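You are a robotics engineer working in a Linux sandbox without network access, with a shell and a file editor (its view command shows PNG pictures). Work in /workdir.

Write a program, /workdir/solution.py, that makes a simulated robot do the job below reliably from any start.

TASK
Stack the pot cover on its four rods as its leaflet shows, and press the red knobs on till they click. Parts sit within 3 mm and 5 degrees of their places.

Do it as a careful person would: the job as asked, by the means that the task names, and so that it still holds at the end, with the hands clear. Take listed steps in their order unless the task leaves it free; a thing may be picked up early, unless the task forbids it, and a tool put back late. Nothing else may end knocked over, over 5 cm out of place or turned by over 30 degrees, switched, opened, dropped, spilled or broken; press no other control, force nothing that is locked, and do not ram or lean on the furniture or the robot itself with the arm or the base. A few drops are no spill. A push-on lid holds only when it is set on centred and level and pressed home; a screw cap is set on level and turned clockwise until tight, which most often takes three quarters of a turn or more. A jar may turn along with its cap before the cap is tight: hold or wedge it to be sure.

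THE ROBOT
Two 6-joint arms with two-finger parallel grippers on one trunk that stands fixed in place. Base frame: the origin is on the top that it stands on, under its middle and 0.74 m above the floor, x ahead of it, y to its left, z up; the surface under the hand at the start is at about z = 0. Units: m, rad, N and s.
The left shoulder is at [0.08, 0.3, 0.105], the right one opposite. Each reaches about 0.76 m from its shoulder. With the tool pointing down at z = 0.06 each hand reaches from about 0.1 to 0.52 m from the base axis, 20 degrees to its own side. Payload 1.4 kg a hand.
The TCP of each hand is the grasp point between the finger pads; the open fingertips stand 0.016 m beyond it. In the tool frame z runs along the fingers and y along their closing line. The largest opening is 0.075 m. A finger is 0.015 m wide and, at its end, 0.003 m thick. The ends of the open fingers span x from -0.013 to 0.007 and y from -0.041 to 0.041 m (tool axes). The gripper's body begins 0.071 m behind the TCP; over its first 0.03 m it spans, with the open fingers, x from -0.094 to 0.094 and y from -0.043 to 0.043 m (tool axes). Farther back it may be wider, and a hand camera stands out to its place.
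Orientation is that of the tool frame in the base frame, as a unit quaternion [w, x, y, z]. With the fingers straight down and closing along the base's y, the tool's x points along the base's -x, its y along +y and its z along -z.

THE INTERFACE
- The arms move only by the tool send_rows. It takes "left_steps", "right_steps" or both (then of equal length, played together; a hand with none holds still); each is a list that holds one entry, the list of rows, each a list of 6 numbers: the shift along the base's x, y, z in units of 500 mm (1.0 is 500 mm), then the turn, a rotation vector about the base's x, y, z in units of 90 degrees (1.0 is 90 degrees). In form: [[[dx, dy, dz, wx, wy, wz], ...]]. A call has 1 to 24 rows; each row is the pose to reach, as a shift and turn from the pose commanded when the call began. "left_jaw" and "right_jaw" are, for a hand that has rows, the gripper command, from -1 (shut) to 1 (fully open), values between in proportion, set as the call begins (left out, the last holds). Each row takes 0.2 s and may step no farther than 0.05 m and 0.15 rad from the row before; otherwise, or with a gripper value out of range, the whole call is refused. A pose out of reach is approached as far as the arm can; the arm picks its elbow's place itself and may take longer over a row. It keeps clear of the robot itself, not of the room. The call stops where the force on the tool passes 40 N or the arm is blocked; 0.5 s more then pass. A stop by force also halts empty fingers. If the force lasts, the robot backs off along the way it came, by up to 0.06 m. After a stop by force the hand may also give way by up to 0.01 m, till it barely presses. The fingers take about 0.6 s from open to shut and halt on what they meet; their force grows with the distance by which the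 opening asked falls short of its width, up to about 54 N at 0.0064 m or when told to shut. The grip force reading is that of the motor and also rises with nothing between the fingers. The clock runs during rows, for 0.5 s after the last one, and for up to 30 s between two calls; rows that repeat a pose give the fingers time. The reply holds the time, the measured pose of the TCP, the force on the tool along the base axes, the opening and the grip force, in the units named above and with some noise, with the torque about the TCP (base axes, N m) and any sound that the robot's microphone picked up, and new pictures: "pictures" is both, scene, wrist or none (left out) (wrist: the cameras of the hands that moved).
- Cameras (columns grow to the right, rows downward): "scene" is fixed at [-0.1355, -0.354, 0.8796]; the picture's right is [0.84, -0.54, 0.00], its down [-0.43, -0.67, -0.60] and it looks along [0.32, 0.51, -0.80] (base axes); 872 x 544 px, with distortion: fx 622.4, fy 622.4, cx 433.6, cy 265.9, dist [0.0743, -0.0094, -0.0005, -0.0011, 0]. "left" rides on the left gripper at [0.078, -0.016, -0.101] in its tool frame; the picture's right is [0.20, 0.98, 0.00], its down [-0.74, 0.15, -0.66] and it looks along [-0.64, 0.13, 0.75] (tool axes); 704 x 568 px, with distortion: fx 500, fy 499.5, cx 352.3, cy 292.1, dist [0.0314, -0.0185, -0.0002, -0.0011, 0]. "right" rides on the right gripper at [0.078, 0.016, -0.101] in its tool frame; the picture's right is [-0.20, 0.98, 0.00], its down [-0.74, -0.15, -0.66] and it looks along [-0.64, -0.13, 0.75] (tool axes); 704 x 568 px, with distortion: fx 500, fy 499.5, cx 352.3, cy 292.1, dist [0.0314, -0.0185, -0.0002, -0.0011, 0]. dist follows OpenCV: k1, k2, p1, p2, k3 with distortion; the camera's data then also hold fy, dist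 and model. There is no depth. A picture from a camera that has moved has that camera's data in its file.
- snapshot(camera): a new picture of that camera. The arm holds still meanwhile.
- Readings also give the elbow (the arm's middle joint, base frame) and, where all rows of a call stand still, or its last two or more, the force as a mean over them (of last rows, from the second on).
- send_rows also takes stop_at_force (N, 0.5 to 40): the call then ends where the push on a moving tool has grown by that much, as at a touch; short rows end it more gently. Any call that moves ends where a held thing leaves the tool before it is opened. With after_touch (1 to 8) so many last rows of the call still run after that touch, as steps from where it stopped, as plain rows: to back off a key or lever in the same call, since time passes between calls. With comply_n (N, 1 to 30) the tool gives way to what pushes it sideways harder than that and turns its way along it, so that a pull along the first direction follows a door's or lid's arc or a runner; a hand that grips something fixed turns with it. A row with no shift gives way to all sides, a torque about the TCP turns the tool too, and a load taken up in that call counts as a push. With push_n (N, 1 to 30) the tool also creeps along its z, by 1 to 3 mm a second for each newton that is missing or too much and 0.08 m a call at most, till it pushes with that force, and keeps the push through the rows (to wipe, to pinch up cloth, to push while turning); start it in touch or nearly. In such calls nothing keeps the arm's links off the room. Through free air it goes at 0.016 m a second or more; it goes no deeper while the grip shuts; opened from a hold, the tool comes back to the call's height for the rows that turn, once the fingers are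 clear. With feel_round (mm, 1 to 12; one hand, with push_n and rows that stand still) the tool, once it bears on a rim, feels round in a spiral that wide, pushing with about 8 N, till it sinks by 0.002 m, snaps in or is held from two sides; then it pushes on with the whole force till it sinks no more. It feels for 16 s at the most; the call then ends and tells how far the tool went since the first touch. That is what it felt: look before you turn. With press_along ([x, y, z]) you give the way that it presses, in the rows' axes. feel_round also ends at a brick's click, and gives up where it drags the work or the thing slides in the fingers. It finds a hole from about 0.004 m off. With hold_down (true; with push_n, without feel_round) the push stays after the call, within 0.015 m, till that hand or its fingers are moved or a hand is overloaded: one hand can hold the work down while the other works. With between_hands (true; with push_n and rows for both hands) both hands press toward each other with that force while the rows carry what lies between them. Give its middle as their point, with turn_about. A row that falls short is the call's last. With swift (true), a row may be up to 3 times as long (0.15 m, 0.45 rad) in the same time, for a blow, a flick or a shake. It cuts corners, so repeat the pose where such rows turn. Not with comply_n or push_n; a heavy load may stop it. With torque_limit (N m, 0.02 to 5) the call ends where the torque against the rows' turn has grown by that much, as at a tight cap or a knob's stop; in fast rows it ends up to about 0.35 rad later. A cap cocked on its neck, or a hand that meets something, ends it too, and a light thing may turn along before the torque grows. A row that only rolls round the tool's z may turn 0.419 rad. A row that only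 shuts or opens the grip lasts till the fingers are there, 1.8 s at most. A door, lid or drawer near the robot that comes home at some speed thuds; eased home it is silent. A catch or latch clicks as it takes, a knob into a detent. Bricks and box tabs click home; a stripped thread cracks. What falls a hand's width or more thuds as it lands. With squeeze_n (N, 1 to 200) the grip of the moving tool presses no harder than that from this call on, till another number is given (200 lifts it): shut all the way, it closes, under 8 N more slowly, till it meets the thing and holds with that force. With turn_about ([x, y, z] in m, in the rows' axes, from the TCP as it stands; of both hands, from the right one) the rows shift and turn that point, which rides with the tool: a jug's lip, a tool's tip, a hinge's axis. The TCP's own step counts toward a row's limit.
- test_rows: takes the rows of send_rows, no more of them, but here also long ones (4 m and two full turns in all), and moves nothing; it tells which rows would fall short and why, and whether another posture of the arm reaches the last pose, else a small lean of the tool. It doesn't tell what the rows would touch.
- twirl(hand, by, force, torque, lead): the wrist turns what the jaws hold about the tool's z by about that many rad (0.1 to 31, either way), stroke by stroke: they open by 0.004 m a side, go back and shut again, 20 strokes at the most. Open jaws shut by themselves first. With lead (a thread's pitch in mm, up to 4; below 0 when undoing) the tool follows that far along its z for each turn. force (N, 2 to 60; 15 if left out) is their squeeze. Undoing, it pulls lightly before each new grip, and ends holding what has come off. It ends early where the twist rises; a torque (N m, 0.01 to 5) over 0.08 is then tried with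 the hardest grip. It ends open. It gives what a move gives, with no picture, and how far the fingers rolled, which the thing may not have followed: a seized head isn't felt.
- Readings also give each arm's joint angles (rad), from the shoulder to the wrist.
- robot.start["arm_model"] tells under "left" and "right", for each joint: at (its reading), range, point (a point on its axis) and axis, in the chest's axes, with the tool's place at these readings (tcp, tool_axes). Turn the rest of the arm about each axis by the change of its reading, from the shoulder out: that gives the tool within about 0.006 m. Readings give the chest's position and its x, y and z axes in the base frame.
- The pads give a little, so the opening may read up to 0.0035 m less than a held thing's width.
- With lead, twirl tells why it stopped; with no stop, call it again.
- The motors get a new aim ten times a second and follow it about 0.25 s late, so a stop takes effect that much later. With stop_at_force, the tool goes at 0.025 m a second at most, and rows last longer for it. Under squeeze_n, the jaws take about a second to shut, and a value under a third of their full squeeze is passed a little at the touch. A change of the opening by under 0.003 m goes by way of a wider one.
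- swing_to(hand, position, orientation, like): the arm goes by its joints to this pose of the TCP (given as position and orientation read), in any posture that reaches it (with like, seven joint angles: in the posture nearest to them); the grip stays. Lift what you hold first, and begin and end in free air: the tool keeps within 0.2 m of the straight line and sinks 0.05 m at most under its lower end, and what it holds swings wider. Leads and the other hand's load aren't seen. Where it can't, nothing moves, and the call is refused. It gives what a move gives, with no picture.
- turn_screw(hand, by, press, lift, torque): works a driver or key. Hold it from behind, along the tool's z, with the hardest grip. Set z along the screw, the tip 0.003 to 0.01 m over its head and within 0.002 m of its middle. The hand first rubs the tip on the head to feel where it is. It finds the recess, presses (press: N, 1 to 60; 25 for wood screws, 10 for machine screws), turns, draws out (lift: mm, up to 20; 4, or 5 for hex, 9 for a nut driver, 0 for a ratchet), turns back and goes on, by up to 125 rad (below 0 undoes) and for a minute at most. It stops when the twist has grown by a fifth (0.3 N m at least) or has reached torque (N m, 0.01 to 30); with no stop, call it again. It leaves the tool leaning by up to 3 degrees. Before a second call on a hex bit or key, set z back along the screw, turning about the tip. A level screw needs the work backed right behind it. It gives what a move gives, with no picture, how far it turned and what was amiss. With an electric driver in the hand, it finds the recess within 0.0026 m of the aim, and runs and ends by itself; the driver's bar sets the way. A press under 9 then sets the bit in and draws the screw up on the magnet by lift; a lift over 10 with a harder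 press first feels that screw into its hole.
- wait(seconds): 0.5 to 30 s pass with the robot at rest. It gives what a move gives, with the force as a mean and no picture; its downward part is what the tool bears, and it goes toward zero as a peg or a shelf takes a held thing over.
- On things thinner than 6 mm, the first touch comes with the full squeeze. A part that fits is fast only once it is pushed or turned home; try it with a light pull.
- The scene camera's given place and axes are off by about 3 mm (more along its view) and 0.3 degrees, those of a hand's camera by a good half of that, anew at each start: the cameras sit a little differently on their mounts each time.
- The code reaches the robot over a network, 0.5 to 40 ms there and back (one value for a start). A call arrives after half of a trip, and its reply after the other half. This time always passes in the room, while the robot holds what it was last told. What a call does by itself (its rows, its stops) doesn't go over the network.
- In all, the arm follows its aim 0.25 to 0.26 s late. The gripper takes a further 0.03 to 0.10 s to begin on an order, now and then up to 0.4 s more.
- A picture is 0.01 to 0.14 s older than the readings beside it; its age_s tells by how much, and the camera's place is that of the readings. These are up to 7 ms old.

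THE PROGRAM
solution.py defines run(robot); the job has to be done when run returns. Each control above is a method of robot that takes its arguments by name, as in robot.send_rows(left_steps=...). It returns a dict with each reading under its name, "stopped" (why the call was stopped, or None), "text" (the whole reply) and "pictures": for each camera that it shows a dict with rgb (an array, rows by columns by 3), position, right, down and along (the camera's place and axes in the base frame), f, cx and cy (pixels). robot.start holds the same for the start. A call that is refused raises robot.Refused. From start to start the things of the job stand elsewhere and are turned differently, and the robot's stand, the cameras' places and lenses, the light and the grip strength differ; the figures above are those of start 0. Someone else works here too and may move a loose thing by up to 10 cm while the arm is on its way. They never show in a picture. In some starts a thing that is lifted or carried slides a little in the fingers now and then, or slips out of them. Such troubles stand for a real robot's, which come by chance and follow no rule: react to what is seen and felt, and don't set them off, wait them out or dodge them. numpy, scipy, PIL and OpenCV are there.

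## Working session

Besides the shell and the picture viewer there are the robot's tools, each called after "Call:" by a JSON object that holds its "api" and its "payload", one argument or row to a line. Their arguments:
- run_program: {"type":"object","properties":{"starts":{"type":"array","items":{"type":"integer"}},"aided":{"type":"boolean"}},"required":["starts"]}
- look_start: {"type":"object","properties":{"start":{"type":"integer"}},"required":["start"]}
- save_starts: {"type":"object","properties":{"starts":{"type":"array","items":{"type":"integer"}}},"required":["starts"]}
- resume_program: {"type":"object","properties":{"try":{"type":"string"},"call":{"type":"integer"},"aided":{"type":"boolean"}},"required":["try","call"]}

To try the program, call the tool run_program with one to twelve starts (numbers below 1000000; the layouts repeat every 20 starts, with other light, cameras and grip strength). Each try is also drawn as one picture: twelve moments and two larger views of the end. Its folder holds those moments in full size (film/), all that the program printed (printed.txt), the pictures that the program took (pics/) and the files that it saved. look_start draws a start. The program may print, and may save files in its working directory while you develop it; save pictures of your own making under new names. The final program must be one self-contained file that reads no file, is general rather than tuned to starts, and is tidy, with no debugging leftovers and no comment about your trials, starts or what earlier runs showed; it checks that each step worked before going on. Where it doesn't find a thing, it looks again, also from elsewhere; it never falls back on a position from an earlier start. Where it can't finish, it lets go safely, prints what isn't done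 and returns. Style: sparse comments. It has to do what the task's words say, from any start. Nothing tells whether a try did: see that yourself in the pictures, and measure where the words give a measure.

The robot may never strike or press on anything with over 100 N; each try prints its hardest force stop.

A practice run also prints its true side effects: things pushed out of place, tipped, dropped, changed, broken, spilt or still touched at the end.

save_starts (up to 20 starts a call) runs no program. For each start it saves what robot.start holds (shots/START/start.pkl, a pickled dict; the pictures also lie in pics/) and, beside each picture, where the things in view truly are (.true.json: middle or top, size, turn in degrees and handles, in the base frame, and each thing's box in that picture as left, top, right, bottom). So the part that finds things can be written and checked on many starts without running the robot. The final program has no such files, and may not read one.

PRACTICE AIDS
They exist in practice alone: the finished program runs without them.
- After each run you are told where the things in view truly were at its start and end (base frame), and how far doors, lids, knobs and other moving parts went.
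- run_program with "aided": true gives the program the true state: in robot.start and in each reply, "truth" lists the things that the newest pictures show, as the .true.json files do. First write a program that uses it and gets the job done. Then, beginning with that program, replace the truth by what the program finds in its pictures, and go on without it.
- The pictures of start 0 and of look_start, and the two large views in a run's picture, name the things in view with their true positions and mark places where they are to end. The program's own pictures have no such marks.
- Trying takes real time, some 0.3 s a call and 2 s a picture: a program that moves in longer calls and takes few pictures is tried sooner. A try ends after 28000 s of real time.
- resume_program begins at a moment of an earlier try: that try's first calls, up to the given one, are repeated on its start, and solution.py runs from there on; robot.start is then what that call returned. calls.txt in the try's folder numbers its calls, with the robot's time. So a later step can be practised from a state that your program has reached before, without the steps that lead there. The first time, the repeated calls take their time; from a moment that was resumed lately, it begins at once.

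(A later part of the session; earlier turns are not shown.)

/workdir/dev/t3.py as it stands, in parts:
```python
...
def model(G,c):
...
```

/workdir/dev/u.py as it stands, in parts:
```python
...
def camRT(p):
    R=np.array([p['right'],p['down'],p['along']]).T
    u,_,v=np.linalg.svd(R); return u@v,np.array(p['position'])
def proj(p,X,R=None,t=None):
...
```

```bash
mkdir -p /workdir/src && cd /workdir && cat > src/00_head.py <<'EOF'
"""Stacks the pot cover: yellow, blue and white slats over the four rods, then the red knobs.

The arms' readings are off by degrees, so each arm is calibrated against the cover's floor
with its own camera. Parts are located by fitting their edges, on the table and in the hand.
Poses are 4 x 4 matrices; units are m, rad and N.
"""
import itertools

import cv2
import numpy as np
from scipy import ndimage
from scipy.spatial.transform import Rotation

SLAT_HALF = np.array([0.080, 0.014, 0.015])
HOLE_RADIUS = 0.0046
ROD_SPAN = 0.064
ROD_RADIUS = 0.004
ROD_TIP_RADIUS = 0.002
ROD_TOP = 0.131
FLOOR_HALF = 0.080
FLOOR_TOP = 0.0278
GROOVE = 0.0268
BRACKET = (0.0563, 0.0906, 0.020)
BOARD_MIDDLE = np.array([0.045, 0.0])
BOARD_HALF = np.array([0.16, 0.38])
BOARD_TOP = 0.012
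CORNERS = np.array([[1, 1], [1, -1], [-1, -1], [-1, 1]])
X, Y, Z = np.eye(3)
DEG = np.pi / 180
EOF
cat > src/10_geom.py <<'EOF'
# ---------------------------------------------------------------- geometry

def unit(v):
    v = np.asarray(v, float)
    return v / np.maximum(np.linalg.norm(v, axis=-1, keepdims=True), 1e-12)


def shift(v):
    v = np.asarray(v, float)
    T = np.tile(np.eye(4), v.shape[:-1] + (1, 1))
    T[..., :3, 3] = v
    return T


def turn(w):
    w = np.asarray(w, float)
    T = np.tile(np.eye(4), w.shape[:-1] + (1, 1))
    T[..., :3, :3] = Rotation.from_rotvec(w.reshape(-1, 3)).as_matrix().reshape(w.shape + (3,))
    return T


def about(axis, angle):
    return turn(np.multiply.outer(angle, axis))


def inv(T):
    return np.linalg.inv(T)


def carry(T, points):
    return np.asarray(points) @ np.swapaxes(T[..., :3, :3], -1, -2) + T[..., None, :3, 3]


def nudged(T, d):
    """T shifted by d[:3] and turned about its own origin by d[3:], in the outer axes."""
    out = turn(d[..., 3:]) @ T
    out[..., :3, 3] = T[..., :3, 3] + d[..., :3]
    return out


def gap(A, B):
    """The nudge that takes A to B."""
    R = B[..., :3, :3] @ np.swapaxes(A[..., :3, :3], -1, -2)
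    w = Rotation.from_matrix(R.reshape(-1, 3, 3)).as_rotvec().reshape(R.shape[:-1])
    return np.concatenate([B[..., :3, 3] - A[..., :3, 3], w], -1)


def apart(A, B):
    return np.linalg.norm(A[..., :3, 3] - B[..., :3, 3], axis=-1)


def angle_between(a, b):
    return np.arccos(np.clip(np.sum(unit(a) * unit(b), -1), -1, 1))


class Box:
    def __init__(self, pose, half):
        self.pose = pose
        self.half = np.asarray(half, float)

    @classmethod
    def spanning(cls, low, high, frame=np.eye(4)):
        low, high = np.array(low, float), np.array(high, float)
        return cls(frame @ shift((low + high) / 2), np.abs(high - low) / 2)

    def corners(self):
        return carry(self.pose, np.array(list(itertools.product((-1, 1), repeat=3))) * self.half)

    def distance(self, points):
        pose = self.pose.astype(points.dtype)
        d = np.abs((points - pose[:3, 3]) @ pose[:3, :3]) - self.half.astype(points.dtype)
        out = np.maximum(d, 0)
        inner = np.maximum(np.maximum(d[..., 0], d[..., 1]), d[..., 2])
        return np.sqrt(np.einsum('...i,...i', out, out)) + np.minimum(inner, 0)


FACES = np.array([[0, 1, 3, 2], [4, 5, 7, 6], [0, 1, 5, 4], [2, 3, 7, 6], [0, 2, 6, 4], [1, 3, 7, 5]])


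def hidden_by(solids, eye, points, pad=0.0):
    """Which points lie behind one of the solids, each given by eight corners like a box's."""
    if not len(solids) or not len(points):
        return np.zeros(len(points), bool)
    solids = np.asarray(solids)
    quad = solids[:, FACES]
    normal = unit(np.cross(quad[:, :, 2] - quad[:, :, 0], quad[:, :, 3] - quad[:, :, 1]))
    outward = quad.mean(2) - solids.mean(1)[:, None]
    normal *= np.sign(np.sum(normal * outward, -1))[..., None]
    room = (np.sum(normal * (quad.mean(2) - eye), -1) + pad)[..., None]
    rate = normal @ (points - eye).T
    rate = np.where(np.abs(rate) < 1e-12, 1e-12, rate)
    enter = np.where(rate < 0, room / rate, -np.inf).max(1)
    leave = np.where(rate > 0, room / rate, np.inf).min(1)
    reach = 1 - 0.001 / np.linalg.norm(points - eye, axis=1)
    return ((enter < leave) & (enter > 0) & (enter < reach)).any(0)
EOF
cat > src/20_kin.py <<'EOF'
# ---------------------------------------------------------------- kinematics

DOWN = np.diag([-1.0, 1.0, -1.0, 1.0])


class Chain:
    """One arm as its motors know it: heading, three pitches, a sideways lean and a roll."""

    def __init__(self, model, chest):
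        used = [0, 1, 3, 4, 5, 6]
        at = np.array(model['at'])[used]
        point = np.array(model['point'])[used] + chest
        way = np.sign(model['axis'][0][2])
        self.sign = np.array([way, 1, 1, 1, -way, -way])
        self.zero = np.array([0, 0, 0, 0, np.pi / 2, 0])
        self.used = used
        self.limits = np.sort((np.array(model['range'])[used].T - self.zero) * self.sign, 0)
        q = (at - self.zero) * self.sign
        self.base = np.r_[point[0, :2], point[1, 2]]
        ahead = np.array([np.cos(q[0]), np.sin(q[0]), 0])
        self.offset = (point[1] - self.base) @ ahead
        fore = point[3] - point[2]
        self.bend = np.arctan2(fore @ ahead, fore[2]) - q[1] - q[2]
        pitch = q[1:4].sum()
        neck = (point[4] - point[3]) @ (np.sin(pitch) * ahead + np.cos(pitch) * Z)
        self.lengths = np.array([np.linalg.norm(point[2] - point[1]), np.linalg.norm(fore), neck])
        self.tip = np.zeros(3)
        self.tip = carry(inv(self.pose(q)), [np.array(model['tcp']) + chest])[0]

    def angles(self, reading):
        return (np.array(reading)[self.used] - self.zero) * self.sign

    def joints(self, q):
        """Places of the shoulder, the elbow and the two wrist joints."""
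        pitch = np.cumsum(q[..., 1:4], -1) + [0, self.bend, 0]
        start = np.zeros(q.shape[:-1] + (1,))
        out = self.offset + np.cumsum(np.concatenate([start, self.lengths * np.sin(pitch)], -1), -1)
        up = np.cumsum(np.concatenate([start, self.lengths * np.cos(pitch)], -1), -1)
        return self.base + np.stack([out * np.cos(q[..., :1]), out * np.sin(q[..., :1]), up], -1)

    def pose(self, q):
        T = (about(Z, q[..., 0]) @ about(Y, q[..., 1:4].sum(-1) - np.pi)
             @ about(X, q[..., 4]) @ about(Z, q[..., 5]) @ DOWN)
        T[..., :3, 3] = self.joints(q)[..., 3, :] + T[..., :3, :3] @ self.tip
        return T

    def solve(self, T):
        """Joint angles for the poses, and the room left to the nearest limit (below 0: none)."""
        wrist = T[..., :3, 3] - T[..., :3, :3] @ self.tip - self.base
        heading = np.arctan2(wrist[..., 1], wrist[..., 0])
        local = about(Z, -heading) @ T @ DOWN
        up = local[..., :3, 2]
        lean = -np.arcsin(np.clip(up[..., 1], -1, 1))
        pitch = np.arctan2(up[..., 0], up[..., 2]) + np.pi
        roll = np.arctan2(local[..., 1, 0], local[..., 1, 1])
        a, b, c = self.lengths
        radius = np.hypot(wrist[..., 0], wrist[..., 1])
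        out = radius - self.offset - c * np.sin(pitch)
        high = wrist[..., 2] - c * np.cos(pitch)
        elbow = np.arccos(np.clip((out ** 2 + high ** 2 - a * a - b * b) / (2 * a * b), -1, 1))
        shoulder = np.arctan2(out, high) - np.arctan2(b * np.sin(elbow), a + b * np.cos(elbow))
        q = np.stack([heading, shoulder, elbow - self.bend,
                      pitch - shoulder - elbow + self.bend, lean, roll], -1)
        room = np.minimum(q - self.limits[0], self.limits[1] - q).min(-1)
        return q, np.minimum.reduce([room, (elbow - 0.45) / 2, (radius - 0.08) * 5])


class Calibration:
    """Maps joint readings to the true tool pose: zero errors, flex, the stand, the camera's mount."""

    SPREAD = np.r_[[0.015, 0.02, 0.025, 0.05, 0.04, 0.04], [0.001, 0.03, 0.04, 0.1, 0.1, 0.05],
                   [0.008] * 3, [0.004, 0.004, 0.01], [0.002] * 3, [0.004] * 3]
    SCATTER = np.diag(np.r_[[0.0002] * 3, [0.001] * 3] ** 2)

    def __init__(self, chain):
        self.chain = chain
        self.values = np.zeros(len(self.SPREAD))
        self.cov = np.diag(self.SPREAD ** 2)
        self.mounts = []
        self.given_mount = np.eye(4)
        self.sights = []

    def note_mount(self, mount):
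        self.mounts.append(mount)
        self.given_mount = nudged(mount, gap(mount, np.array(self.mounts)).mean(0))

    def tool(self, q, values=None):
        v = self.values if values is None else values
        joints = self.chain.joints(q)
        T = self.chain.pose(q)
        weight = joints[..., 3, :] + 0.05 * T[..., :3, 2] + 0.01 * T[..., :3, 0]
        frame = about(Z, q[..., 0]) @ about(Y, q[..., 1:4].sum(-1) - np.pi)
        axes = np.stack([frame[..., :3, 1]] * 3 + [frame[..., :3, 0], -T[..., :3, 2]], -2)
        lever = np.cross(axes, weight[..., None, :] - joints[..., [0, 1, 2, 3, 3], :])[..., 2]
        load = np.concatenate([0 * q[..., :1], -lever], -1)
        true = self.chain.pose(q + v[..., :6] + v[..., 6:12] * load)
        return nudged(shift(self.chain.base), v[..., 12:18]) @ shift(-self.chain.base) @ true

    def mount(self, values=None):
        return nudged(self.given_mount, (self.values if values is None else values)[..., 18:24])

    def camera(self, given):
        """True poses of the camera for its given ones, and their derivatives by the values."""
        q = self.chain.solve(given @ inv(self.given_mount))[0][..., None, :]
        v = self.values + np.vstack([0 * self.values, 1e-5 * np.eye(len(self.values))])
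        T = self.tool(q, v) @ self.mount(v)
        slope = gap(T[..., :1, :, :], T[..., 1:, :, :]) / 1e-5
        return T[..., 0, :, :], np.swapaxes(slope, -1, -2)

    def expect(self, given):
        pose, slope = self.camera(given)
        return pose, slope @ self.cov @ slope.T + self.SCATTER

    def learn(self, given, seen, information):
        weight = inv(inv(information + np.eye(6)) + self.SCATTER)
        self.sights.append((given, seen, weight))
        given, seen, weight = map(np.array, zip(*self.sights))
        trust = np.ones(len(given))
        for step in range(4):
            pose, slope = self.camera(given)
            miss = gap(pose, seen)
            if step:
                trust = 1 / (1 + np.einsum('ni,nij,nj->n', miss, weight, miss) / 20)
            lifted = np.swapaxes(slope, 1, 2) @ weight * trust[:, None, None]
            self.cov = inv((lifted @ slope).sum(0) + np.diag(self.SPREAD ** -2))
            pull = np.einsum('nij,nj->i', lifted, miss) - self.values / self.SPREAD ** 2
            self.values = self.values + self.cov @ pull

    def solve(self, true):
        """Joint readings at which the tool truly has these poses, and the room to the limits."""
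        aim = true
        for _ in range(3):
            q, room = self.chain.solve(aim)
            aim = true @ inv(self.tool(q)) @ self.chain.pose(q)
        return self.chain.solve(aim)
EOF
cat > src/30_view.py <<'EOF'
# ---------------------------------------------------------------- pictures and edge fitting

STEP, DARK_LINE = 0, 1


def given_pose(picture):
    u, _, v = np.linalg.svd(np.array([picture['right'], picture['down'], picture['along']]).T)
    T = shift(picture['position'])
    T[:3, :3] = u @ v
    return T


def sample(image, uv, method=cv2.INTER_LINEAR):
    flat = np.clip(uv, -1e4, 1e4).astype(np.float32).reshape(-1, 2)
    padded = np.pad(flat, ((0, 512 - len(flat) % 512), (0, 0))).reshape(-1, 512, 2)
    out = cv2.remap(image, padded, None, method, borderMode=cv2.BORDER_REPLICATE)
    return out.reshape((-1,) + image.shape[2:])[:len(flat)].reshape(uv.shape[:-1] + image.shape[2:])


class View:
    """An undistorted picture, its camera's pose and the robot's solids that stand in the way."""

    def __init__(self, picture, pose=None, robot=()):
        self.focal = np.array([picture['f'], picture.get('fy', picture['f'])])
        self.centre = np.array([picture['cx'], picture['cy']])
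        rgb = np.asarray(picture['rgb'], np.uint8)
        self.size = np.array(rgb.shape[1::-1])
        K = np.array([[self.focal[0], 0, self.centre[0]], [0, self.focal[1], self.centre[1]], [0, 0, 1]])
        dist = np.array(picture.get('dist', np.zeros(5)), float)
        maps = cv2.initUndistortRectifyMap(K, dist, None, K, rgb.shape[1::-1], cv2.CV_32FC1)
        flat = cv2.remap(rgb.astype(np.float32), *maps, cv2.INTER_CUBIC, borderMode=cv2.BORDER_REPLICATE)
        self.image = cv2.GaussianBlur(np.clip(flat, 0, 255), (0, 0), 0.7)
        self.given = given_pose(picture)
        self.pose = self.given if pose is None else pose
        self.robot = list(robot)
        self._directions = None

    @property
    def eye(self):
        return self.pose[:3, 3]

    def project(self, points):
        local = (points - self.eye) @ self.pose[:3, :3]
        return local[..., :2] / np.maximum(local[..., 2:], 1e-3) * self.focal + self.centre

    def rays(self, uv):
        xy = (np.asarray(uv, float) - self.centre) / self.focal
        return unit(np.concatenate([xy, np.ones_like(xy[..., :1])], -1) @ self.pose[:3, :3].T)

    def at_height(self, uv, z):
        ray = self.rays(uv)
        return self.eye + ray * (z - self.eye[2]) / np.minimum(ray[..., 2:], -1e-3)

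    def scale(self, point):
        """Pixels per metre at a point."""
        return self.focal[0] / max((point - self.eye) @ self.pose[:3, 2], 0.03)

    def frames(self, points, border=5):
        uv = self.project(points)
        ahead = (points - self.eye) @ self.pose[:3, 2] > 0.02
        return ahead & ((uv > border) & (uv < self.size - 1 - border)).all(-1)

    def shows(self, points, solids=(), pad=0.002):
        seen = self.frames(points)
        seen[seen] = ~hidden_by(self.robot, self.eye, points[seen], pad)
        seen[seen] = ~hidden_by(solids, self.eye, points[seen])
        return seen

    def normals(self, edges):
        uv = self.project(edges[:, :3])
        along = unit(self.project(edges[:, :3] + 1e-4 * edges[:, 3:6]) - uv)
        return uv, along[:, ::-1] * [1, -1]

    def directions(self):
        """For eight directions, how near each pixel of the halved picture is to such an edge."""
        if self._directions is None:
            small = np.sqrt(cv2.pyrDown(self.image) + 10)
            gx, gy = (cv2.Sobel(small, cv2.CV_32F, *d) / 8 for d in ((1, 0), (0, 1)))
            xx, yy, xy = (gx * gx).sum(2), (gy * gy).sum(2), (gx * gy).sum(2)
            power = xx + yy + 1e-6
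            maps = []
            for a in np.arange(8) * np.pi / 8:
                c, s = np.cos(a), np.sin(a)
                share = (c * c * xx + s * s * yy + 2 * c * s * xy) / power
                edge = (share ** 6 * power / (power + 0.08)).astype(np.float32)
                maps.append(cv2.GaussianBlur(edge, (0, 0), 1.3) - cv2.blur(edge, (21, 21)) / 2)
            self._directions = np.array(maps)
        return self._directions

    def best_shifts(self, edges, reach, count=3):
        """The shifts in the picture, up to reach pixels, that lay the edges best on its own."""
        uv, normal = self.normals(edges)
        r = int(reach / 2) + 1
        maps = np.pad(self.directions(), ((0, 0), (r, r), (r, r)))
        way = np.round(np.arctan2(normal[:, 1], normal[:, 0]) / (np.pi / 8)).astype(int) % 8
        score = np.zeros((2 * r + 1, 2 * r + 1), np.float32)
        for k, (u, v) in zip(way, np.round(uv / 2).astype(int)):
            score += maps[k, v:v + 2 * r + 1, u:u + 2 * r + 1]
        peaks = np.argwhere(score == ndimage.maximum_filter(score, 5))
        found = [(score[v, u] / len(edges), 2.0 * np.array([u - r, v - r])) for v, u in peaks]
        return sorted(found, key=lambda f: -f[0])[:count]

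    def probe(self, edges, reach):
        """Across each edge point: the pixel, the normal, and the offset and strength of the edge found."""
        uv, normal = self.normals(edges)
        s = np.arange(-np.ceil(reach) - 4, np.ceil(reach) + 4.01, 0.5)
        across = uv[:, None] + normal[:, None] * s[:, None]
        along = (normal[:, ::-1] * [1, -1])[:, None]
        profile = sum(sample(self.image, across + k * along, cv2.INTER_CUBIC) for k in (-1, 0, 1)) / 3
        step = np.pad(np.linalg.norm(profile[:, 2:] - profile[:, :-2], axis=2), ((0, 0), (1, 1)))
        line = 10 * ndimage.gaussian_filter1d(profile.sum(2), 3, axis=1, order=2)
        e = np.where(edges[:, 6:7] == DARK_LINE, line, step)
        peak = (e >= np.roll(e, 1, 1)) & (e >= np.roll(e, -1, 1)) & (np.abs(s) <= reach)
        merit = np.sqrt(np.maximum(e, 0)) * peak * np.exp(-0.5 * (s / reach) ** 2)
        i, j = np.arange(len(e)), merit.argmax(1).clip(1, len(s) - 2)
        a, b, c = e[i, j - 1], e[i, j], e[i, j + 1]
        offset = s[j] + np.clip(0.25 * (a - c) / np.minimum(a - 2 * b + c, -1e-6), -0.5, 0.5)
        return uv, normal, offset, np.where(merit[i, j] > 0, b, 0)


def segment(a, b, count, kind=STEP):
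    """Edge points as rows of place, direction and kind."""
    a, b = np.array(a, float), np.array(b, float)
    f = (np.arange(count)[:, None] + 0.5) / count
    return np.hstack([a + f * (b - a), np.tile(np.r_[unit(b - a), kind], (count, 1))])


def ring(middle, radius, count):
    a = np.arange(count) * 2 * np.pi / count
    c, s, o = np.cos(a), np.sin(a), 0 * a
    return np.hstack([middle + radius * np.c_[c, s, o], np.c_[-s, c, o, o + STEP]])


def placed(pose, edges):
    return np.hstack([carry(pose, edges[:, :3]), edges[:, 3:6] @ pose[:3, :3].T, edges[:, 6:]])


def edges_in_view(view, outline, pose, solids=()):
    edges = placed(pose, outline(carry(inv(pose), [view.eye])[0]))
    return edges[view.shows(edges[:, :3], solids)], len(edges)


class Fit:
    """A thing's pose fitted to its edges. outline(eye) gives them in the thing's own frame."""

    def __init__(self, views, outline, pose, prior, cov, reaches, solids=()):
        self.match = self.share = self.count = 0
        self.information = np.zeros((6, 6))
        self.pull = np.zeros(6)
        self.pose = pose
        belief = inv(cov)
        for reach in reaches:
            slopes, offsets, strengths, total = [], [], [], 0
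            for view in views:
                edges, count = edges_in_view(view, outline, self.pose, solids)
                total += count
                if len(edges) < 4:
                    continue
                uv, normal, offset, strength = view.probe(edges, reach)
                moved = view.project(edges[:, None, :3] + 1e-5 * np.eye(3)) - uv[:, None]
                slope = np.einsum('nij,nj->ni', moved, normal) / 1e-5
                slopes.append(np.hstack([slope, np.cross(edges[:, :3] - self.pose[:3, 3], slope)]))
                offsets.append(offset)
                strengths.append(strength)
            if not slopes:
                self.match = self.share = self.count = 0
                return
            slope, offset, strength = map(np.concatenate, (slopes, offsets, strengths))
            clear = strength ** 2 / (strength ** 2 + 50)
            home, d = gap(self.pose, prior), np.zeros(6)
            for width in np.array([0.7, 0.45, 0.3, 0.22, 0.22]) * reach:
                miss = offset - slope @ d
                weight = clear / (1 + (miss / width) ** 2) ** 2 / (2.5 * width) ** 2
                self.information = slope.T @ (slope * weight[:, None])
                d = np.linalg.solve(self.information + belief, slope.T @ (weight * offset) + belief @ home)
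            miss = offset - slope @ d
            self.pose = nudged(self.pose, d)
            self.pull = slope.T @ (weight * miss)
            self.match = np.mean(clear * np.exp(-0.5 * (miss / 0.7) ** 2))
            self.count = len(miss)
            self.share = len(miss) / total
EOF
cat > src/40_floor.py <<'EOF'
# ---------------------------------------------------------------- the cover's floor

def flat_edges():
    near, far, top = BRACKET
    edges = [segment([s * GROOVE, -FLOOR_HALF, FLOOR_TOP], [s * GROOVE, FLOOR_HALF, FLOOR_TOP], 26, DARK_LINE)
             for s in (-1, 1)]
    for c, d in zip(CORNERS, np.roll(CORNERS, 1, 0)):
        edges.append(segment([*c * FLOOR_HALF, FLOOR_TOP], [*d * FLOOR_HALF, FLOOR_TOP], 30))
        edges.append(segment([*BOARD_MIDDLE + c * BOARD_HALF, BOARD_TOP],
                             [*BOARD_MIDDLE + d * BOARD_HALF, BOARD_TOP], 60 if c[0] == d[0] else 30))
        for way in (1, -1):
            a, b, e = (c * np.array(p)[::way] for p in ([far, far], [far, near], [FLOOR_HALF + 0.002, near]))
            edges += [segment([*a, top], [*b, top], 6), segment([*b, top], [*e, top], 2)]
    return np.vstack(edges)


FLAT_EDGES = flat_edges()
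FLOOR_BOX = Box.spanning([-FLOOR_HALF, -FLOOR_HALF, 0], [FLOOR_HALF, FLOOR_HALF, FLOOR_TOP])
ROD_BOXES = [Box.spanning([*c * ROD_SPAN - ROD_RADIUS, 0], [*c * ROD_SPAN + ROD_RADIUS, ROD_TOP])
             for c in CORNERS]
FLOOR_SOLIDS = np.array([box.corners() for box in [FLOOR_BOX] + ROD_BOXES])


def floor_outline(eye):
    edges = [FLAT_EDGES[~hidden_by(FLOOR_SOLIDS, eye, FLAT_EDGES[:, :3])]]
    for c in CORNERS * ROD_SPAN:
        toward = unit(eye[:2] - c)
        s = min(ROD_RADIUS / np.linalg.norm(eye[:2] - c), 0.99)
        for side in (-1, 1):
            e = c + ROD_RADIUS * (s * toward + side * np.sqrt(1 - s * s) * toward[::-1] * [-1, 1])
            edges.append(segment([*e, FLOOR_TOP + 0.003], [*e, ROD_TOP - 0.005], 22))
        edges.append(ring([*c, ROD_TOP], ROD_TIP_RADIUS, 8))
    return np.vstack(edges)


class Plan:
    """A grid over the table, to lay pictures flat on."""

    def __init__(self, cell, low=(0.0, -0.72), high=(0.66, 0.72)):
        self.cell, self.low = cell, np.array(low)
        axes = [np.arange(a, b, cell) for a, b in zip(low, high)]
        self.xy = np.stack(np.meshgrid(*axes, indexing='ij'), -1)

    def flatten(self, view, image, z):
        points = np.dstack([self.xy, np.full(self.xy.shape[:2], z)])
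        return sample(image, view.project(points)), view.frames(points, 3)

    def along(self, values, offsets):
        """For each cell, the mean of the values at these offsets from it."""
        cells = np.round(np.asarray(offsets) / self.cell).astype(int)
        r = np.abs(cells).max()
        padded = np.pad(values, r)
        h, w = values.shape
        return sum(padded[r + i:r + i + h, r + j:r + j + w] for i, j in cells) / len(cells)


def find_floor(view):
    """Looks for a light square on a dark board on a light table."""
    plan = Plan(0.004)
    red = cv2.GaussianBlur(np.log(view.image[..., 0] + 10), (0, 0), 1.0)
    layers = []
    for z, middle, half, way in ((FLOOR_TOP, 0, FLOOR_HALF, -1), (BOARD_TOP, BOARD_MIDDLE, BOARD_HALF, 1)):
        flat, inside = plan.flatten(view, red, z)
        slope = np.stack(np.gradient(cv2.GaussianBlur(flat, (0, 0), 1.0)), -1) * inside[..., None]
        layers.append((way * slope, middle, half))
    found = []
    for yaw in np.arange(-24, 25, 2) * DEG:
        R = about(Z, yaw)[:2, :2]
        score = 0
        for slope, middle, half in layers:
            for c, d in zip(CORNERS, np.roll(CORNERS, 1, 0)):
                rise = np.clip(slope @ (R @ (c + d) / 2) / 0.12, -0.3, 1)
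                score = score + plan.along(rise, (middle + np.linspace(c, d, 24) * half) @ R.T)
        best = np.unravel_index(score.argmax(), score.shape)
        found.append((score[best], shift([*plan.xy[best], 0]) @ about(Z, yaw)))
    cov = np.diag([0.01, 0.01, 0.004, 0.004, 0.004, 0.03]) ** 2
    fits = [Fit([view], floor_outline, pose, pose, cov, (6, 4, 3, 2, 2))
            for _, pose in sorted(found, key=lambda f: -f[0])[:3]]
    best = max(fits, key=lambda fit: fit.match)
    if best.match < 0.3:
        return None
    return shift([*best.pose[:2, 3], 0]) @ about(Z, np.arctan2(best.pose[1, 0], best.pose[0, 0]))


def locate_camera(view, floor, cov, solids=()):
    """Corrects the view's pose by the floor's edges. Gives the pose seen and its information, or None."""
    expected = view.pose
    frame = inv(expected) @ floor

    def outline(eye):
        eye = carry(inv(frame), [eye])[0]
        edges = floor_outline(eye)
        covered = hidden_by(solids, carry(floor, [eye])[0], carry(floor, edges[:, :3]), 0.001)
        return placed(frame, edges[~covered])

    edges, _ = edges_in_view(view, outline, expected)
    if len(edges) < 60:
        return None
    depth = np.median(np.linalg.norm(edges[:, :3] - view.eye, axis=1))
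    doubt = view.focal[0] * np.sqrt(np.trace(cov[3:, 3:]) + np.trace(cov[:3, :3]) / depth ** 2)
    starts, reaches = [expected], (5, 3, 2, 2)
    if doubt > 3:
        axis, found = expected[:3, 2], []
        rolls = int(2.5 * np.sqrt(axis @ cov[3:, 3:] @ axis) / 0.03)
        for roll in np.arange(-rolls, rolls + 1) * 0.03:
            rolled = nudged(expected, np.r_[0, 0, 0, roll * axis])
            edges, _ = edges_in_view(view, outline, rolled)
            middle = view.project(edges[:, :3]).mean(0)
            for score, move in view.best_shifts(edges, min(2.5 * doubt + 6, 110)):
                swing = np.cross(view.rays(middle), view.rays(middle + move))
                found.append((score, nudged(rolled, np.r_[0, 0, 0, swing])))
        starts += [pose for _, pose in sorted(found, key=lambda f: -f[0])[:4 if rolls else 1]]
        reaches = (14, 10, 8, 6, 4, 3, 2, 2) if rolls else (8, 6, 4, 3, 2, 2)
    fit = max((Fit([view], outline, start, expected, 2 * cov, reaches) for start in starts),
              key=lambda f: f.match)
    view.match = fit.match
    if fit.match < 0.42 or fit.count < 60:
        return None
    view.pose = expected @ inv(fit.pose) @ expected
    unbiased = np.linalg.solve(fit.information + np.eye(6), fit.pull)
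    return nudged(view.pose, -unbiased), fit.information
EOF
cat > dev/build.py <<'EOF'
import glob,sys
src='\n\n'.join(open(f).read() for f in sorted(glob.glob('/workdir/src/*.py')))
open('/workdir/dev/lib.py','w').write(src)
if len(sys.argv)>1:
    open('/workdir/solution.py','w').write(src+''.join('\n\n'+open(f).read() for f in sys.argv[1:] if f!='-'))
EOF
python3 dev/build.py; cat > dev/t5.py <<'EOF'
from u import *
from lib import *
import time
for s in range(20):
    st=pickle.load(open(f'shots/{s}/start.pkl','rb'))
    tr=[t for t in json.load(open(f'shots/{s}/pics/000_scene.true.json'))['things'] if t['name']=='pot cover floor'][0]
    t=time.time();v=View(st['pictures']['scene']);F=find_floor(v)
    if F is None: print(s,None);continue
    locate_camera(v,F,np.diag([.005]*3+[.006]*3)**2)
    print(s,(F[:2,3]-tr['centre'][:2])*1000,round(F[1,0]/DEG,2),round(v.match,2),(gap(v.given,v.pose)*1000).round(1),round(time.time()-t,1))
st,log=pickle.load(open('runs/002_start0/log.pkl','rb'))
c=Chain(st['arm_model']['left'],np.array(st['chest position']));print(c.lengths,c.tip,c.bend,c.offset,c.limits)
cal=Calibration(c);F=shift([.315,.15,0])
for l in log:
    r=l['r'];p=r['pictures'].get('left')
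    if p is None: continue
    t=time.time()
    T=c.pose(c.angles(r['left_joint angles']));T[:3,3]=r['left_position']
    cal.note_mount(inv(T)@given_pose(p))
    e,cov=cal.expect(given_pose(p));v=View(p,e);o=locate_camera(v,F,cov)
    if o: cal.learn(v.given,*o)
    print(round(v.match,2),(gap(e,v.pose)*1000).round(1),round(time.time()-t,2))
print(cal.values.reshape(-1,6)*1000)
EOF
python3 dev/t5.py
```

```text
0 [-4.4728  1.2942] -0.39 0.67 [-4.5 -1.2  1.4  1.3 -5.  -0.1] 0.3
1 [-3.8253 -4.1124] -0.3 0.67 [ 0.6  1.1  0.9 -1.3  0.9  0.2] 0.3
2 [0.9871 3.0876] 0.2 0.72 [-1.2 -0.   2.5 -0.1 -1.4  0.1] 0.3
3 [2.9546 0.6339] 0.05 0.75 [ 1.4  1.5  1.  -1.4  1.5 -0.1] 0.3
4 [-1.1383 -8.9538] -0.21 0.67 [-0.8 -5.5  1.2  6.  -1.2 -0.1] 0.3
5 [ 0.7839 -5.4494] 0.01 0.67 [ 0.1 -3.9 -0.9  4.2  0.   0. ] 0.3
6 [ 7.2559 -2.9965] 0.07 0.68 [2.7 0.3 5.3 0.  3.4 0.1] 0.3
7 [1.283  0.5647] 0.04 0.73 [ 0.7 -0.4  3.   0.3  1.   0. ] 0.3
8 [ 9.9121 -1.1774] 0.23 0.69 [ 3.8 -3.  -1.2  3.3  3.7 -0.4] 0.3
9 [ 4.4716 -0.8055] -0.05 0.58 [ 2.7  2.4 -1.6 -0.4  3.8 -0.3] 0.3
10 [-2.563  -2.5055] -0.04 0.73 [-4.1 -0.3  1.5  0.5 -6.5 -0. ] 0.4
11 [ 5.6951 -2.4624] 0.07 0.62 [ 3.1 -1.8 -0.6  1.2  2.3  0.3] 0.3
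12 [-3.7865 -6.8073] 0.02 0.68 [-1.2 -1.6  4.3  1.9 -0.9  0.2] 0.3
13 [2.6242 1.2706] -0.11 0.65 [ 2.4  1.2 -1.8 -1.4  2.2 -0.1] 0.3
14 [9.8294 7.6728] 0.45 0.68 [ 3.7  3.4  2.1 -3.4  4.   0.1] 0.3
15 [3.6593 0.8118] -0.15 0.68 [ 4.7  1.4 -1.4 -0.7  4.1  0.3] 0.3
16 [-0.8498 -5.0975] -0.14 0.55 [-1.7 -8.2  5.6  4.9 -0.6  0.6] 0.3
17 [-0.3643 -4.9855] 0.22 0.67 [-1.6 -2.4  5.   2.9 -0.6  1.3] 0.3
18 [1.7554 0.2359] 0.08 0.68 [-0.2 -0.1  1.  -0.  -0.2  0.5] 0.3
19 [7.7416 4.679 ] 0.22 0.78 [ 5.8  1.4 -1.2 -1.9  7.   0.4] 0.3
[0.264  0.2523 0.074 ] [0.044  0.     0.1663] -0.24000429322941463 0.020000249157668668 [[-3.0194 -1.5359  0.0349 -1.5359 -1.5359 -2.0595]
 [ 2.5831  2.0595  3.0543  1.5359  1.5359  2.0595]]
0.75 [ -5.3  -2.   -0.3 -16.1 -27.7   3.4] 0.26
0.74 [ 0.2  1.4  0.1 -2.4 -2.   2.6] 0.08
0.75 [ 0.5  0.8 -0.1  2.1  1.7  3. ] 0.08
0.72 [-0.1 -0.6  0.1  2.4  0.9 -0.1] 0.03
0.77 [ 0.  -0.3  0.2  1.1  0.5 -1.1] 0.03
0.73 [ 0.3 -0.2  0.1  1.4  1.1  3.2] 0.08
0.72 [-0.1 -0.2 -0.  -0.3  0.2 -2.4] 0.03
0.75 [-0.  -0.1  0.2  0.5  0.  -1.3] 0.03
0.75 [ 0.  -0.3  0.1 -0.7  0.9 -1.2] 0.03
0.77 [-0.4 -0.2  0.1  0.   0.1 -1.3] 0.03
0.75 [-0.   0.  -0.1  0.   1.2  0.9] 0.03
0.7 [-0.2  0.1 -0.1  0.9  0.3  0.6] 0.03
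0.71 [ 0.  -0.  -0.1  0.1  1.3  1. ] 0.03
0.7 [ 0.2 -0.5 -0.  -1.2 -0.4 -1.8] 0.03
0.72 [ 0.2 -0.   0.  -0.  -0.1 -1.3] 0.03
0.72 [ 0.3 -0.1  0.1 -1.  -0.5 -0.2] 0.03
0.74 [ 0.3  0.3 -0.   0.4 -0.1  3.4] 0.03
0.76 [-0.   0.1  0.1  0.4  0.2  2.8] 0.03
0.75 [-0.1 -0.  -0.1  0.9  0.  -1.2] 0.03
0.68 [ 0.   0.4 -0.  -0.6 -0.1  2.4] 0.03
0.72 [ 0.1  0.  -0.2  0.1  0.7  1.9] 0.03
0.71 [ 0.   0.2 -0.  -0.1  0.2  1. ] 0.03
0.75 [-0.2  0.   0.   0.1  0.2 -1.3] 0.03
0.78 [ 0.1  0.2  0.  -0.1 -0.2 -0.1] 0.03
[[ -1.4012 -12.9619   4.514  -27.5417  -2.7196   8.4931]
 [  0.      14.1626  -2.0294  37.9776  56.9056  39.3516]
 [ -6.1623   0.9732   0.9278   5.0414   0.7182  -0.6227]
 [  0.4411  -0.306   -1.0092  -2.3187  -1.675    0.0361]]
```

```bash
cd /workdir && cat > src/50_world.py <<'EOF'
# ---------------------------------------------------------------- the robot's shape and the room

def slab(x0, y0, z0, x1, y1, z1):
    """Corners of the solid between a rectangle at z0 and another at z1."""
    return np.array([[(x0, x1)[k][i], (y0, y1)[k][j], (z0, z1)[k]]
                     for i, j, k in itertools.product((0, 1), repeat=3)], float)


def hand_solids(opening, side):
    """The two fingers' parts first, then the body and the camera, in the tool frame."""
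    w = opening / 2
    finger = [slab((-0.004, 0.004), (w, w + 0.003), 0.016, (-0.08, 0.0), (w, w + 0.02), -0.071)]
    return np.array([part * [1, s, 1] for part in finger for s in (1, -1)] + [
        slab((-0.094, 0.006), (-0.05, 0.05), -0.071, (-0.094, 0.006), (-0.05, 0.05), -0.11),
        slab((0.06, 0.094), (-0.035, 0.035), -0.085, (0.0, 0.094), (-0.035, 0.035), -0.13)])


def skin(solids, spacing):
    """Points over the faces of the solids."""
    points = []
    for a, b, c, d in np.asarray(solids)[:, FACES].reshape(-1, 4, 3):
        u, v = (np.linspace(0, 1, int(max(np.linalg.norm(e), np.linalg.norm(f)) / spacing) + 2)
                for e, f in ((b - a, c - d), (d - a, c - b)))
        u, v = u[:, None, None], v[None, :, None]
        points.append(((a + u * (b - a)) * (1 - v) + (d + u * (c - d)) * v).reshape(-1, 3))
    return np.unique(np.vstack(points).round(5), axis=0)


def beam(a, b, radius):
    along = unit(b - a)
    across = unit(np.cross(along, Z) + 1e-6 * Y)
    pose = shift((a + b) / 2)
    pose[:3, :3] = np.c_[along, across, np.cross(along, across)]
    return Box(pose, [np.linalg.norm(b - a) / 2 + radius, radius, radius])


def distance_to_segment(points, a, b):
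    d = (b - a)[..., None, :]
    offset = points - a[..., None, :]
    t = np.clip(np.sum(offset * d, -1) / np.sum(d * d, -1), 0, 1)
    return np.linalg.norm(offset - t[..., None] * d, axis=-1)


def clearance(points, radii, boxes, cap=0.04):
    """For each set of points, the least distance to the table top and the boxes."""
    points = points.astype(np.float32)
    room = np.minimum((points[..., 2] - radii).min(-1), cap)
    low, high = points.min(1) - np.max(radii), points.max(1) + np.max(radii)
    for box in boxes:
        corners = box.corners()
        near = np.maximum(corners.min(0) - high, low - corners.max(0)).max(1) < room
        if near.any():
            room[near] = np.minimum(room[near], (box.distance(points[near]) - radii).min(-1))
    return room


class World:
    """What is known of the room: the fixtures, the loose parts and the parts in place."""

    MAST = [Box.spanning([-0.3, -0.055, 0], [0.055, 0.055, 0.12]),
            Box.spanning([-0.3, -0.04, 0], [0.03, 0.04, 1.0])]
    BOUNDS = [Box.spanning([-1, 0.70, 0], [1, 1, 1]), Box.spanning([0.76, -1, 0], [1, 1, 1])]

    def __init__(self):
        self.floor = None
        self.loose = []
        self.stacked = []

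    def board(self):
        return Box.spanning([*BOARD_MIDDLE - BOARD_HALF, 0], [*BOARD_MIDDLE + BOARD_HALF, BOARD_TOP], self.floor)

    def leaflet(self):
        foot = self.floor @ shift([BOARD_MIDDLE[0] + BOARD_HALF[0], 0, 0]) @ about(Y, 20 * DEG)
        return Box.spanning([0, -0.29, -0.02], [0.1, 0.29, 0.30], foot)

    def cover(self):
        return [Box(self.floor @ box.pose, box.half) for box in [FLOOR_BOX] + ROD_BOXES]

    def parts(self, without=()):
        return [part.box() for part in self.loose + self.stacked if part not in without]

    def obstacles(self, without=()):
        if self.floor is None:
            return self.MAST + self.BOUNDS
        return self.MAST + self.BOUNDS + [self.board(), self.leaflet()] + self.cover() + self.parts(without)

    def screens(self, without=()):
        return [box.corners() for box in self.cover() + self.parts(without) + self.MAST[:1]]

    def ground(self, points):
        local = carry(inv(self.floor), points)[..., :2]
        return BOARD_TOP * (np.abs(local - BOARD_MIDDLE) < BOARD_HALF).all(-1)
EOF
cat > src/60_arm.py <<'EOF'
# ---------------------------------------------------------------- an arm

OPEN = 0.075
LINK_RADII = (0.040, 0.045, 0.048)


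class Trouble(Exception):
    """A step did not go as it should."""


class Arm:
    def __init__(self, robot, name, world):
        self.robot, self.name, self.world = robot, name, world
        self.side = 1 if name == 'left' else -1
        self.chain = Chain(robot.start['arm_model'][name], np.array(robot.start['chest position']))
        self.calibration = Calibration(self.chain)
        self.other = None
        self.held = None
        self.in_hand = None
        self.skins = {}
        self.read(robot.start)
        self.command = self.reading
        self.calibration.note_mount(inv(self.reading) @ given_pose(robot.start['pictures'][name]))
        self.rest = np.array([self.side * 0.8, -0.35, 1.75, 1.45, 0, 0])

    def read(self, reply):
        self.reply = reply
        self.reading = self.chain.pose(self.chain.angles(reply[self.name + '_joint angles']))
        self.reading[:3, 3] = reply[self.name + '_position']
        self.q = self.chain.solve(self.reading)[0]
        self.opening = reply[self.name + '_gripper_width']
        self.force = np.array(reply.get(self.name + '_mean force', reply[self.name + '_force']))

    @property
    def pose(self):
        return self.calibration.tool(self.q)

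    def links(self, q):
        joints = self.chain.joints(q)
        tool = self.chain.pose(q)
        return ([beam(self.chain.base * [1, 1, 0], joints[0], 0.042)]
                + [beam(a, b, r) for a, b, r in zip(joints, joints[1:], LINK_RADII)]
                + [beam(joints[3], joints[3] + 0.05 * tool[:3, 2], 0.036)])

    def boxes(self):
        return self.links(self.q) + [Box.spanning([-0.1, -0.07, -0.15], [0.1, 0.07, 0.02], self.pose)]

    def solids(self):
        return [box.corners() for box in self.links(self.q)] + list(
            carry(self.pose, hand_solids(self.opening, self.side)))

    def room(self, q, opening=None, load=None, without=(), cap=0.04):
        """Clearance of the arm, and of points that it carries, at each of the joint readings."""
        key = round(self.opening if opening is None else opening, 3)
        if key not in self.skins:
            self.skins[key] = skin(hand_solids(key, self.side), 0.011)
        local = self.skins[key] if load is None else np.vstack([self.skins[key], load])
        tool = self.calibration.tool(q)
        joints = self.chain.joints(q)
        boxes = self.world.obstacles(without) + self.other.boxes()
        hand = carry(tool, local)
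        ends = np.concatenate([joints, joints[:, 3:] + 0.055 * tool[:, None, :3, 2]], 1)
        balls = np.concatenate([np.linspace(ends[:, k], ends[:, k + 1], n, axis=1)[:, 1:]
                                for k, n in enumerate((8, 8, 3, 3))], 1)
        radii = np.repeat(LINK_RADII + (0.036,), (7, 7, 2, 2))
        foot = np.broadcast_to(self.chain.base * [1, 1, 0], joints[:, 0].shape)
        own = [distance_to_segment(hand[:, ::3], a, joints[:, 0]).min(1) - 0.05 for a in (foot, joints[:, 1])]
        return np.minimum.reduce([clearance(hand, 0.0, boxes, cap), clearance(balls, radii, boxes, cap)] + own)

    def load(self):
        return None if self.held is None else carry(self.in_hand, self.held.skin)

    def rows(self, poses):
        return [(gap(self.command, np.array(poses)) / ([0.5] * 3 + [np.pi / 2] * 3)).tolist()]

    def send(self, poses, opening=None, **options):
        """Plays the poses, given as the motors read them."""
        if opening is not None:
            options[self.name + '_jaw'] = float(np.clip(2 * opening / OPEN - 1, -1, 1))
        reply = self.robot.send_rows(**{self.name + '_steps': self.rows(poses)}, **options)
        self.read(reply)
        self.other.read(reply)
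        self.command = self.reading if reply['stopped'] else poses[-1]
        return reply

    def follow(self, poses, opening=None, **options):
        """Plays poses through free air and checks that the arm got there."""
        for chunk in np.array_split(poses, -(-len(poses) // 24)):
            reply = self.send(chunk, opening, **options)
            if reply['stopped']:
                raise Trouble(f'the {self.name} arm was stopped: {reply["stopped"]}')
        miss = gap(self.command, self.reading)
        if np.linalg.norm(miss[:3]) > 0.008 or np.linalg.norm(miss[3:]) > 0.05:
            self.command = self.reading
            raise Trouble(f'the {self.name} arm fell short')
        self.command = nudged(self.command, 0.15 * miss)

    def spaced(self, corners, step=0.042):
        """Joint readings along a path, one for each row."""
        fine = np.vstack([np.linspace(a, b, 25) for a, b in zip(corners, corners[1:])])
        poses = self.chain.pose(fine)
        d = gap(poses[:-1], poses[1:])
        length = np.r_[0, np.cumsum(np.maximum(np.linalg.norm(d[:, :3], axis=1),
                                               np.linalg.norm(d[:, 3:], axis=1) / 3))]
        marks = np.linspace(0, length[-1], int(length[-1] / step) + 2)[1:]
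        return np.array([np.interp(marks, length, column) for column in fine.T]).T

    def route(self, goal, opening=None):
        """The shortest path found that keeps clear, or the clearest one."""
        start = np.clip(self.chain.solve(self.command)[0], *self.chain.limits)
        width, load = max(self.opening, opening or 0), self.load()
        ends = self.room(np.array([start, goal]), width, load)
        random = np.random.default_rng(0)
        paths = [[start, goal]]
        for k in range(120):
            spread = np.array([0.3, 0.25, 0.25, 0.3, 0.3, 0.5]) * random.uniform(0.1, 1.2)
            lift = np.array([0, -0.35, -0.15, -0.1, 0, 0]) * random.uniform(0.1, 1.5)
            vias = [start + f * (goal - start) + lift + spread * random.normal(size=6)
                    for f in ((0.5,), (0.15, 0.85), (0.0, 1.0))[k % 3]]
            paths.append([start, *np.clip(vias, self.chain.limits[0] + 0.1, self.chain.limits[1] - 0.1), goal])
        best = (-np.inf, None)
        for path in sorted(paths, key=lambda p: np.linalg.norm(np.diff(p, axis=0), axis=1).sum()):
            q = self.spaced(path, 0.02)
            poses = self.chain.pose(q)
            solved, slack = self.chain.solve(poses)
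            if np.abs(solved - q).max() > 1e-3 or (slack[2:] < 0).any():
                continue
            gone = np.arange(1, len(q) + 1)
            need = np.minimum(0.025, np.minimum(ends[0] + 0.003 * gone, ends[1] + 0.003 * gone[::-1]) - 0.005)
            spare = (self.room(q, width, load) - need).min()
            if spare > best[0]:
                best = (spare, path)
            if spare >= 0:
                break
        if best[0] < -0.015:
            raise Trouble(f'no clear way for the {self.name} arm')
        return best[1]

    def travel(self, goal, opening=None):
        if np.abs(goal - self.q).max() > 0.02 or opening is not None:
            poses = self.chain.pose(self.spaced(self.route(goal, opening)))
            self.follow(np.concatenate([poses, poses[-1:]]), opening)

    def straight(self, aim, step=0.02):
        d = gap(self.command, aim)
        count = int(max(np.linalg.norm(d[:3]), np.linalg.norm(d[3:]) / 3) / step) + 1
        return np.array([nudged(self.command, d * k / count) for k in range(1, count + 1)])

    def aim(self, true):
        return self.chain.pose(self.calibration.solve(true)[0])

    def glide(self, true, step=0.02, opening=None):
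        poses = self.straight(self.aim(true), step)
        self.follow(np.concatenate([poses, poses[-1:]]), opening)

    def look(self):
        """A picture from the hand; where it shows the floor, it also improves the calibration."""
        picture = self.robot.snapshot(camera=self.name)['pictures'][self.name]
        given = given_pose(picture)
        self.calibration.note_mount(inv(self.reading) @ given)
        pose, cov = self.calibration.expect(given)
        own = carry(inv(self.calibration.mount()), hand_solids(self.opening, self.side)[:-1])
        others = [box.corners() for box in self.links(self.q)[:2]] + self.other.solids()
        view = View(picture, pose, list(carry(pose, own)) + others)
        solids = [box.corners() for box in self.world.parts()]
        seen = locate_camera(view, self.world.floor, cov, solids)
        if seen is not None:
            self.calibration.learn(given, *seen)
        view.robot = list(carry(view.pose, own)) + others
        view.located = seen is not None
        print('  look', self.name, round(getattr(view, 'match', 0), 2), (gap(pose, view.pose) * 1000).round(1))
        return view

    def viewpoints(self, target, distances, slants=(0, 12, 24, 36, 48), bearing=(0, -0.27, 1)):
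        """Joint readings from which the camera sees the target past the fingers, and its poses."""
        bearing = unit(bearing)
        aside = about(unit(np.cross(bearing, Z)), angle_between(bearing, Z))
        ways = [(slant, azimuth) for slant in slants for azimuth in range(0, 360, 30 if slant else 360)]
        rays = np.array([about(Z, a * DEG) @ about(Y, s * DEG) @ about(Z, -a * DEG) @ DOWN for s, a in ways])
        frames = (rays[:, None] @ about(Z, np.arange(0, 360, 15) * DEG)).reshape(-1, 4, 4)
        cameras = np.concatenate([shift(target) @ frames @ shift(-d * Z) @ aside for d in distances])
        q, slack = self.calibration.solve(cameras @ inv(self.calibration.mount()))
        usable = (slack > 0.05) & (np.abs(q[:, 4]) < 0.9)
        return q[usable], cameras[usable]

    def effort(self, q, start=None):
        return np.abs((q - (self.q if start is None else start)) * [1.3, 1, 1, 1, 1, 0.8]).max(-1)

    def first_clear(self, q, cost, need=0.03):
        order = np.argsort(cost)
        for batch in np.array_split(order, len(order) // 30 + 1):
            if len(batch):
                clear = batch[self.room(q[batch], OPEN, self.load()) >= need]
                if len(clear):
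                    return clear[0]
        return None
EOF
cat > dev/rec.py <<'EOF'
import pickle, time
class Rec:
    """Development wrapper: logs every call."""
    def __init__(s, robot):
        s.r=robot; s.start=robot.start; s.Refused=robot.Refused; s.log=[]; s.t0=time.time(); s.wait=0
    def __getattr__(s,name):
        def call(**kw):
            t=time.time(); r=getattr(s.r,name)(**kw); s.wait+=time.time()-t
            s.log.append((name,kw,r,time.time()-t)); return r
        return call
    def save(s,extra=None):
        pickle.dump((s.start,s.log,extra),open('log.pkl','wb'))
        print('real',round(time.time()-s.t0),'waiting',round(s.wait))
np.set_printoptions(precision=4,suppress=True,linewidth=200)
EOF
cat > dev/e2.py <<'EOF'
def run(robot):
    robot=Rec(robot);W=World()
    L,R=Arm(robot,'left',W),Arm(robot,'right',W);L.other=R;R.other=L
    W.floor=find_floor(View(robot.start['pictures']['scene']))
    extra=[]
    try:
        for a in(L,R): a.travel(a.rest)
        for a in (L,R):
            done=[]
            for k in range(6):
                q,cams=a.viewpoints(W.floor[:3,3]+[0,0,.05],(0.3,0.38))
                ok=a.chain.pose(q)[:,2,3]>0.14;q=q[ok]
                cost=a.effort(q) if not done else 0.2*a.effort(q)-np.min([np.linalg.norm((q-d)*[2,2,2,1.5,1.5,.7],axis=1) for d in done],0)
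                i=a.first_clear(q,cost);done.append(q[i]);a.travel(q[i]);a.look()
            a.travel(a.rest)
        for T,op in [(shift([.33,.1,.22])@about(Z,-1.57)@about(Y,-1.0)@DOWN@about(Z,r),op) for r,op in[(0,.075),(1.57,.075),(-1.57,.028),(0,0.028)]]:
            q,sl=L.calibration.solve(T);print(q,sl);L.travel(q,op)
            tgt=carry(T,[[-0.02,0,-0.07]])[0]
            for way in ([T[:3,0],T[:3,1],T[:3,2]]):
                q,cams=R.viewpoints(tgt,(0.3,0.35),slants=(0,15,30,45,60,75,90,105,120),bearing=(0,-.25,1))
                d=unit(cams[:,:3,3]-tgt);c=np.arccos(np.abs(d@way).clip(0,1))
                i=R.first_clear(q,c+0.03*R.effort(q))
                print(c[i])
                if c[i]>0.6: continue
                R.travel(q[i]);p=robot.snapshot(camera='right')['pictures']['right']
                extra.append((p,R.calibration.expect(given_pose(p))[0],L.pose,L.opening,L.q))
            p=robot.snapshot(camera='left')['pictures']['left']
            extra.append((p,L.calibration.expect(given_pose(p))[0],L.pose,L.opening,L.q))
            R.travel(R.rest)
    finally:
        for a in(L,R): print(a.calibration.values.reshape(-1,6)*1000)
        robot.save(extra)
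EOF
python3 dev/build.py dev/rec.py dev/e2.py
```

```text
(no output)
```

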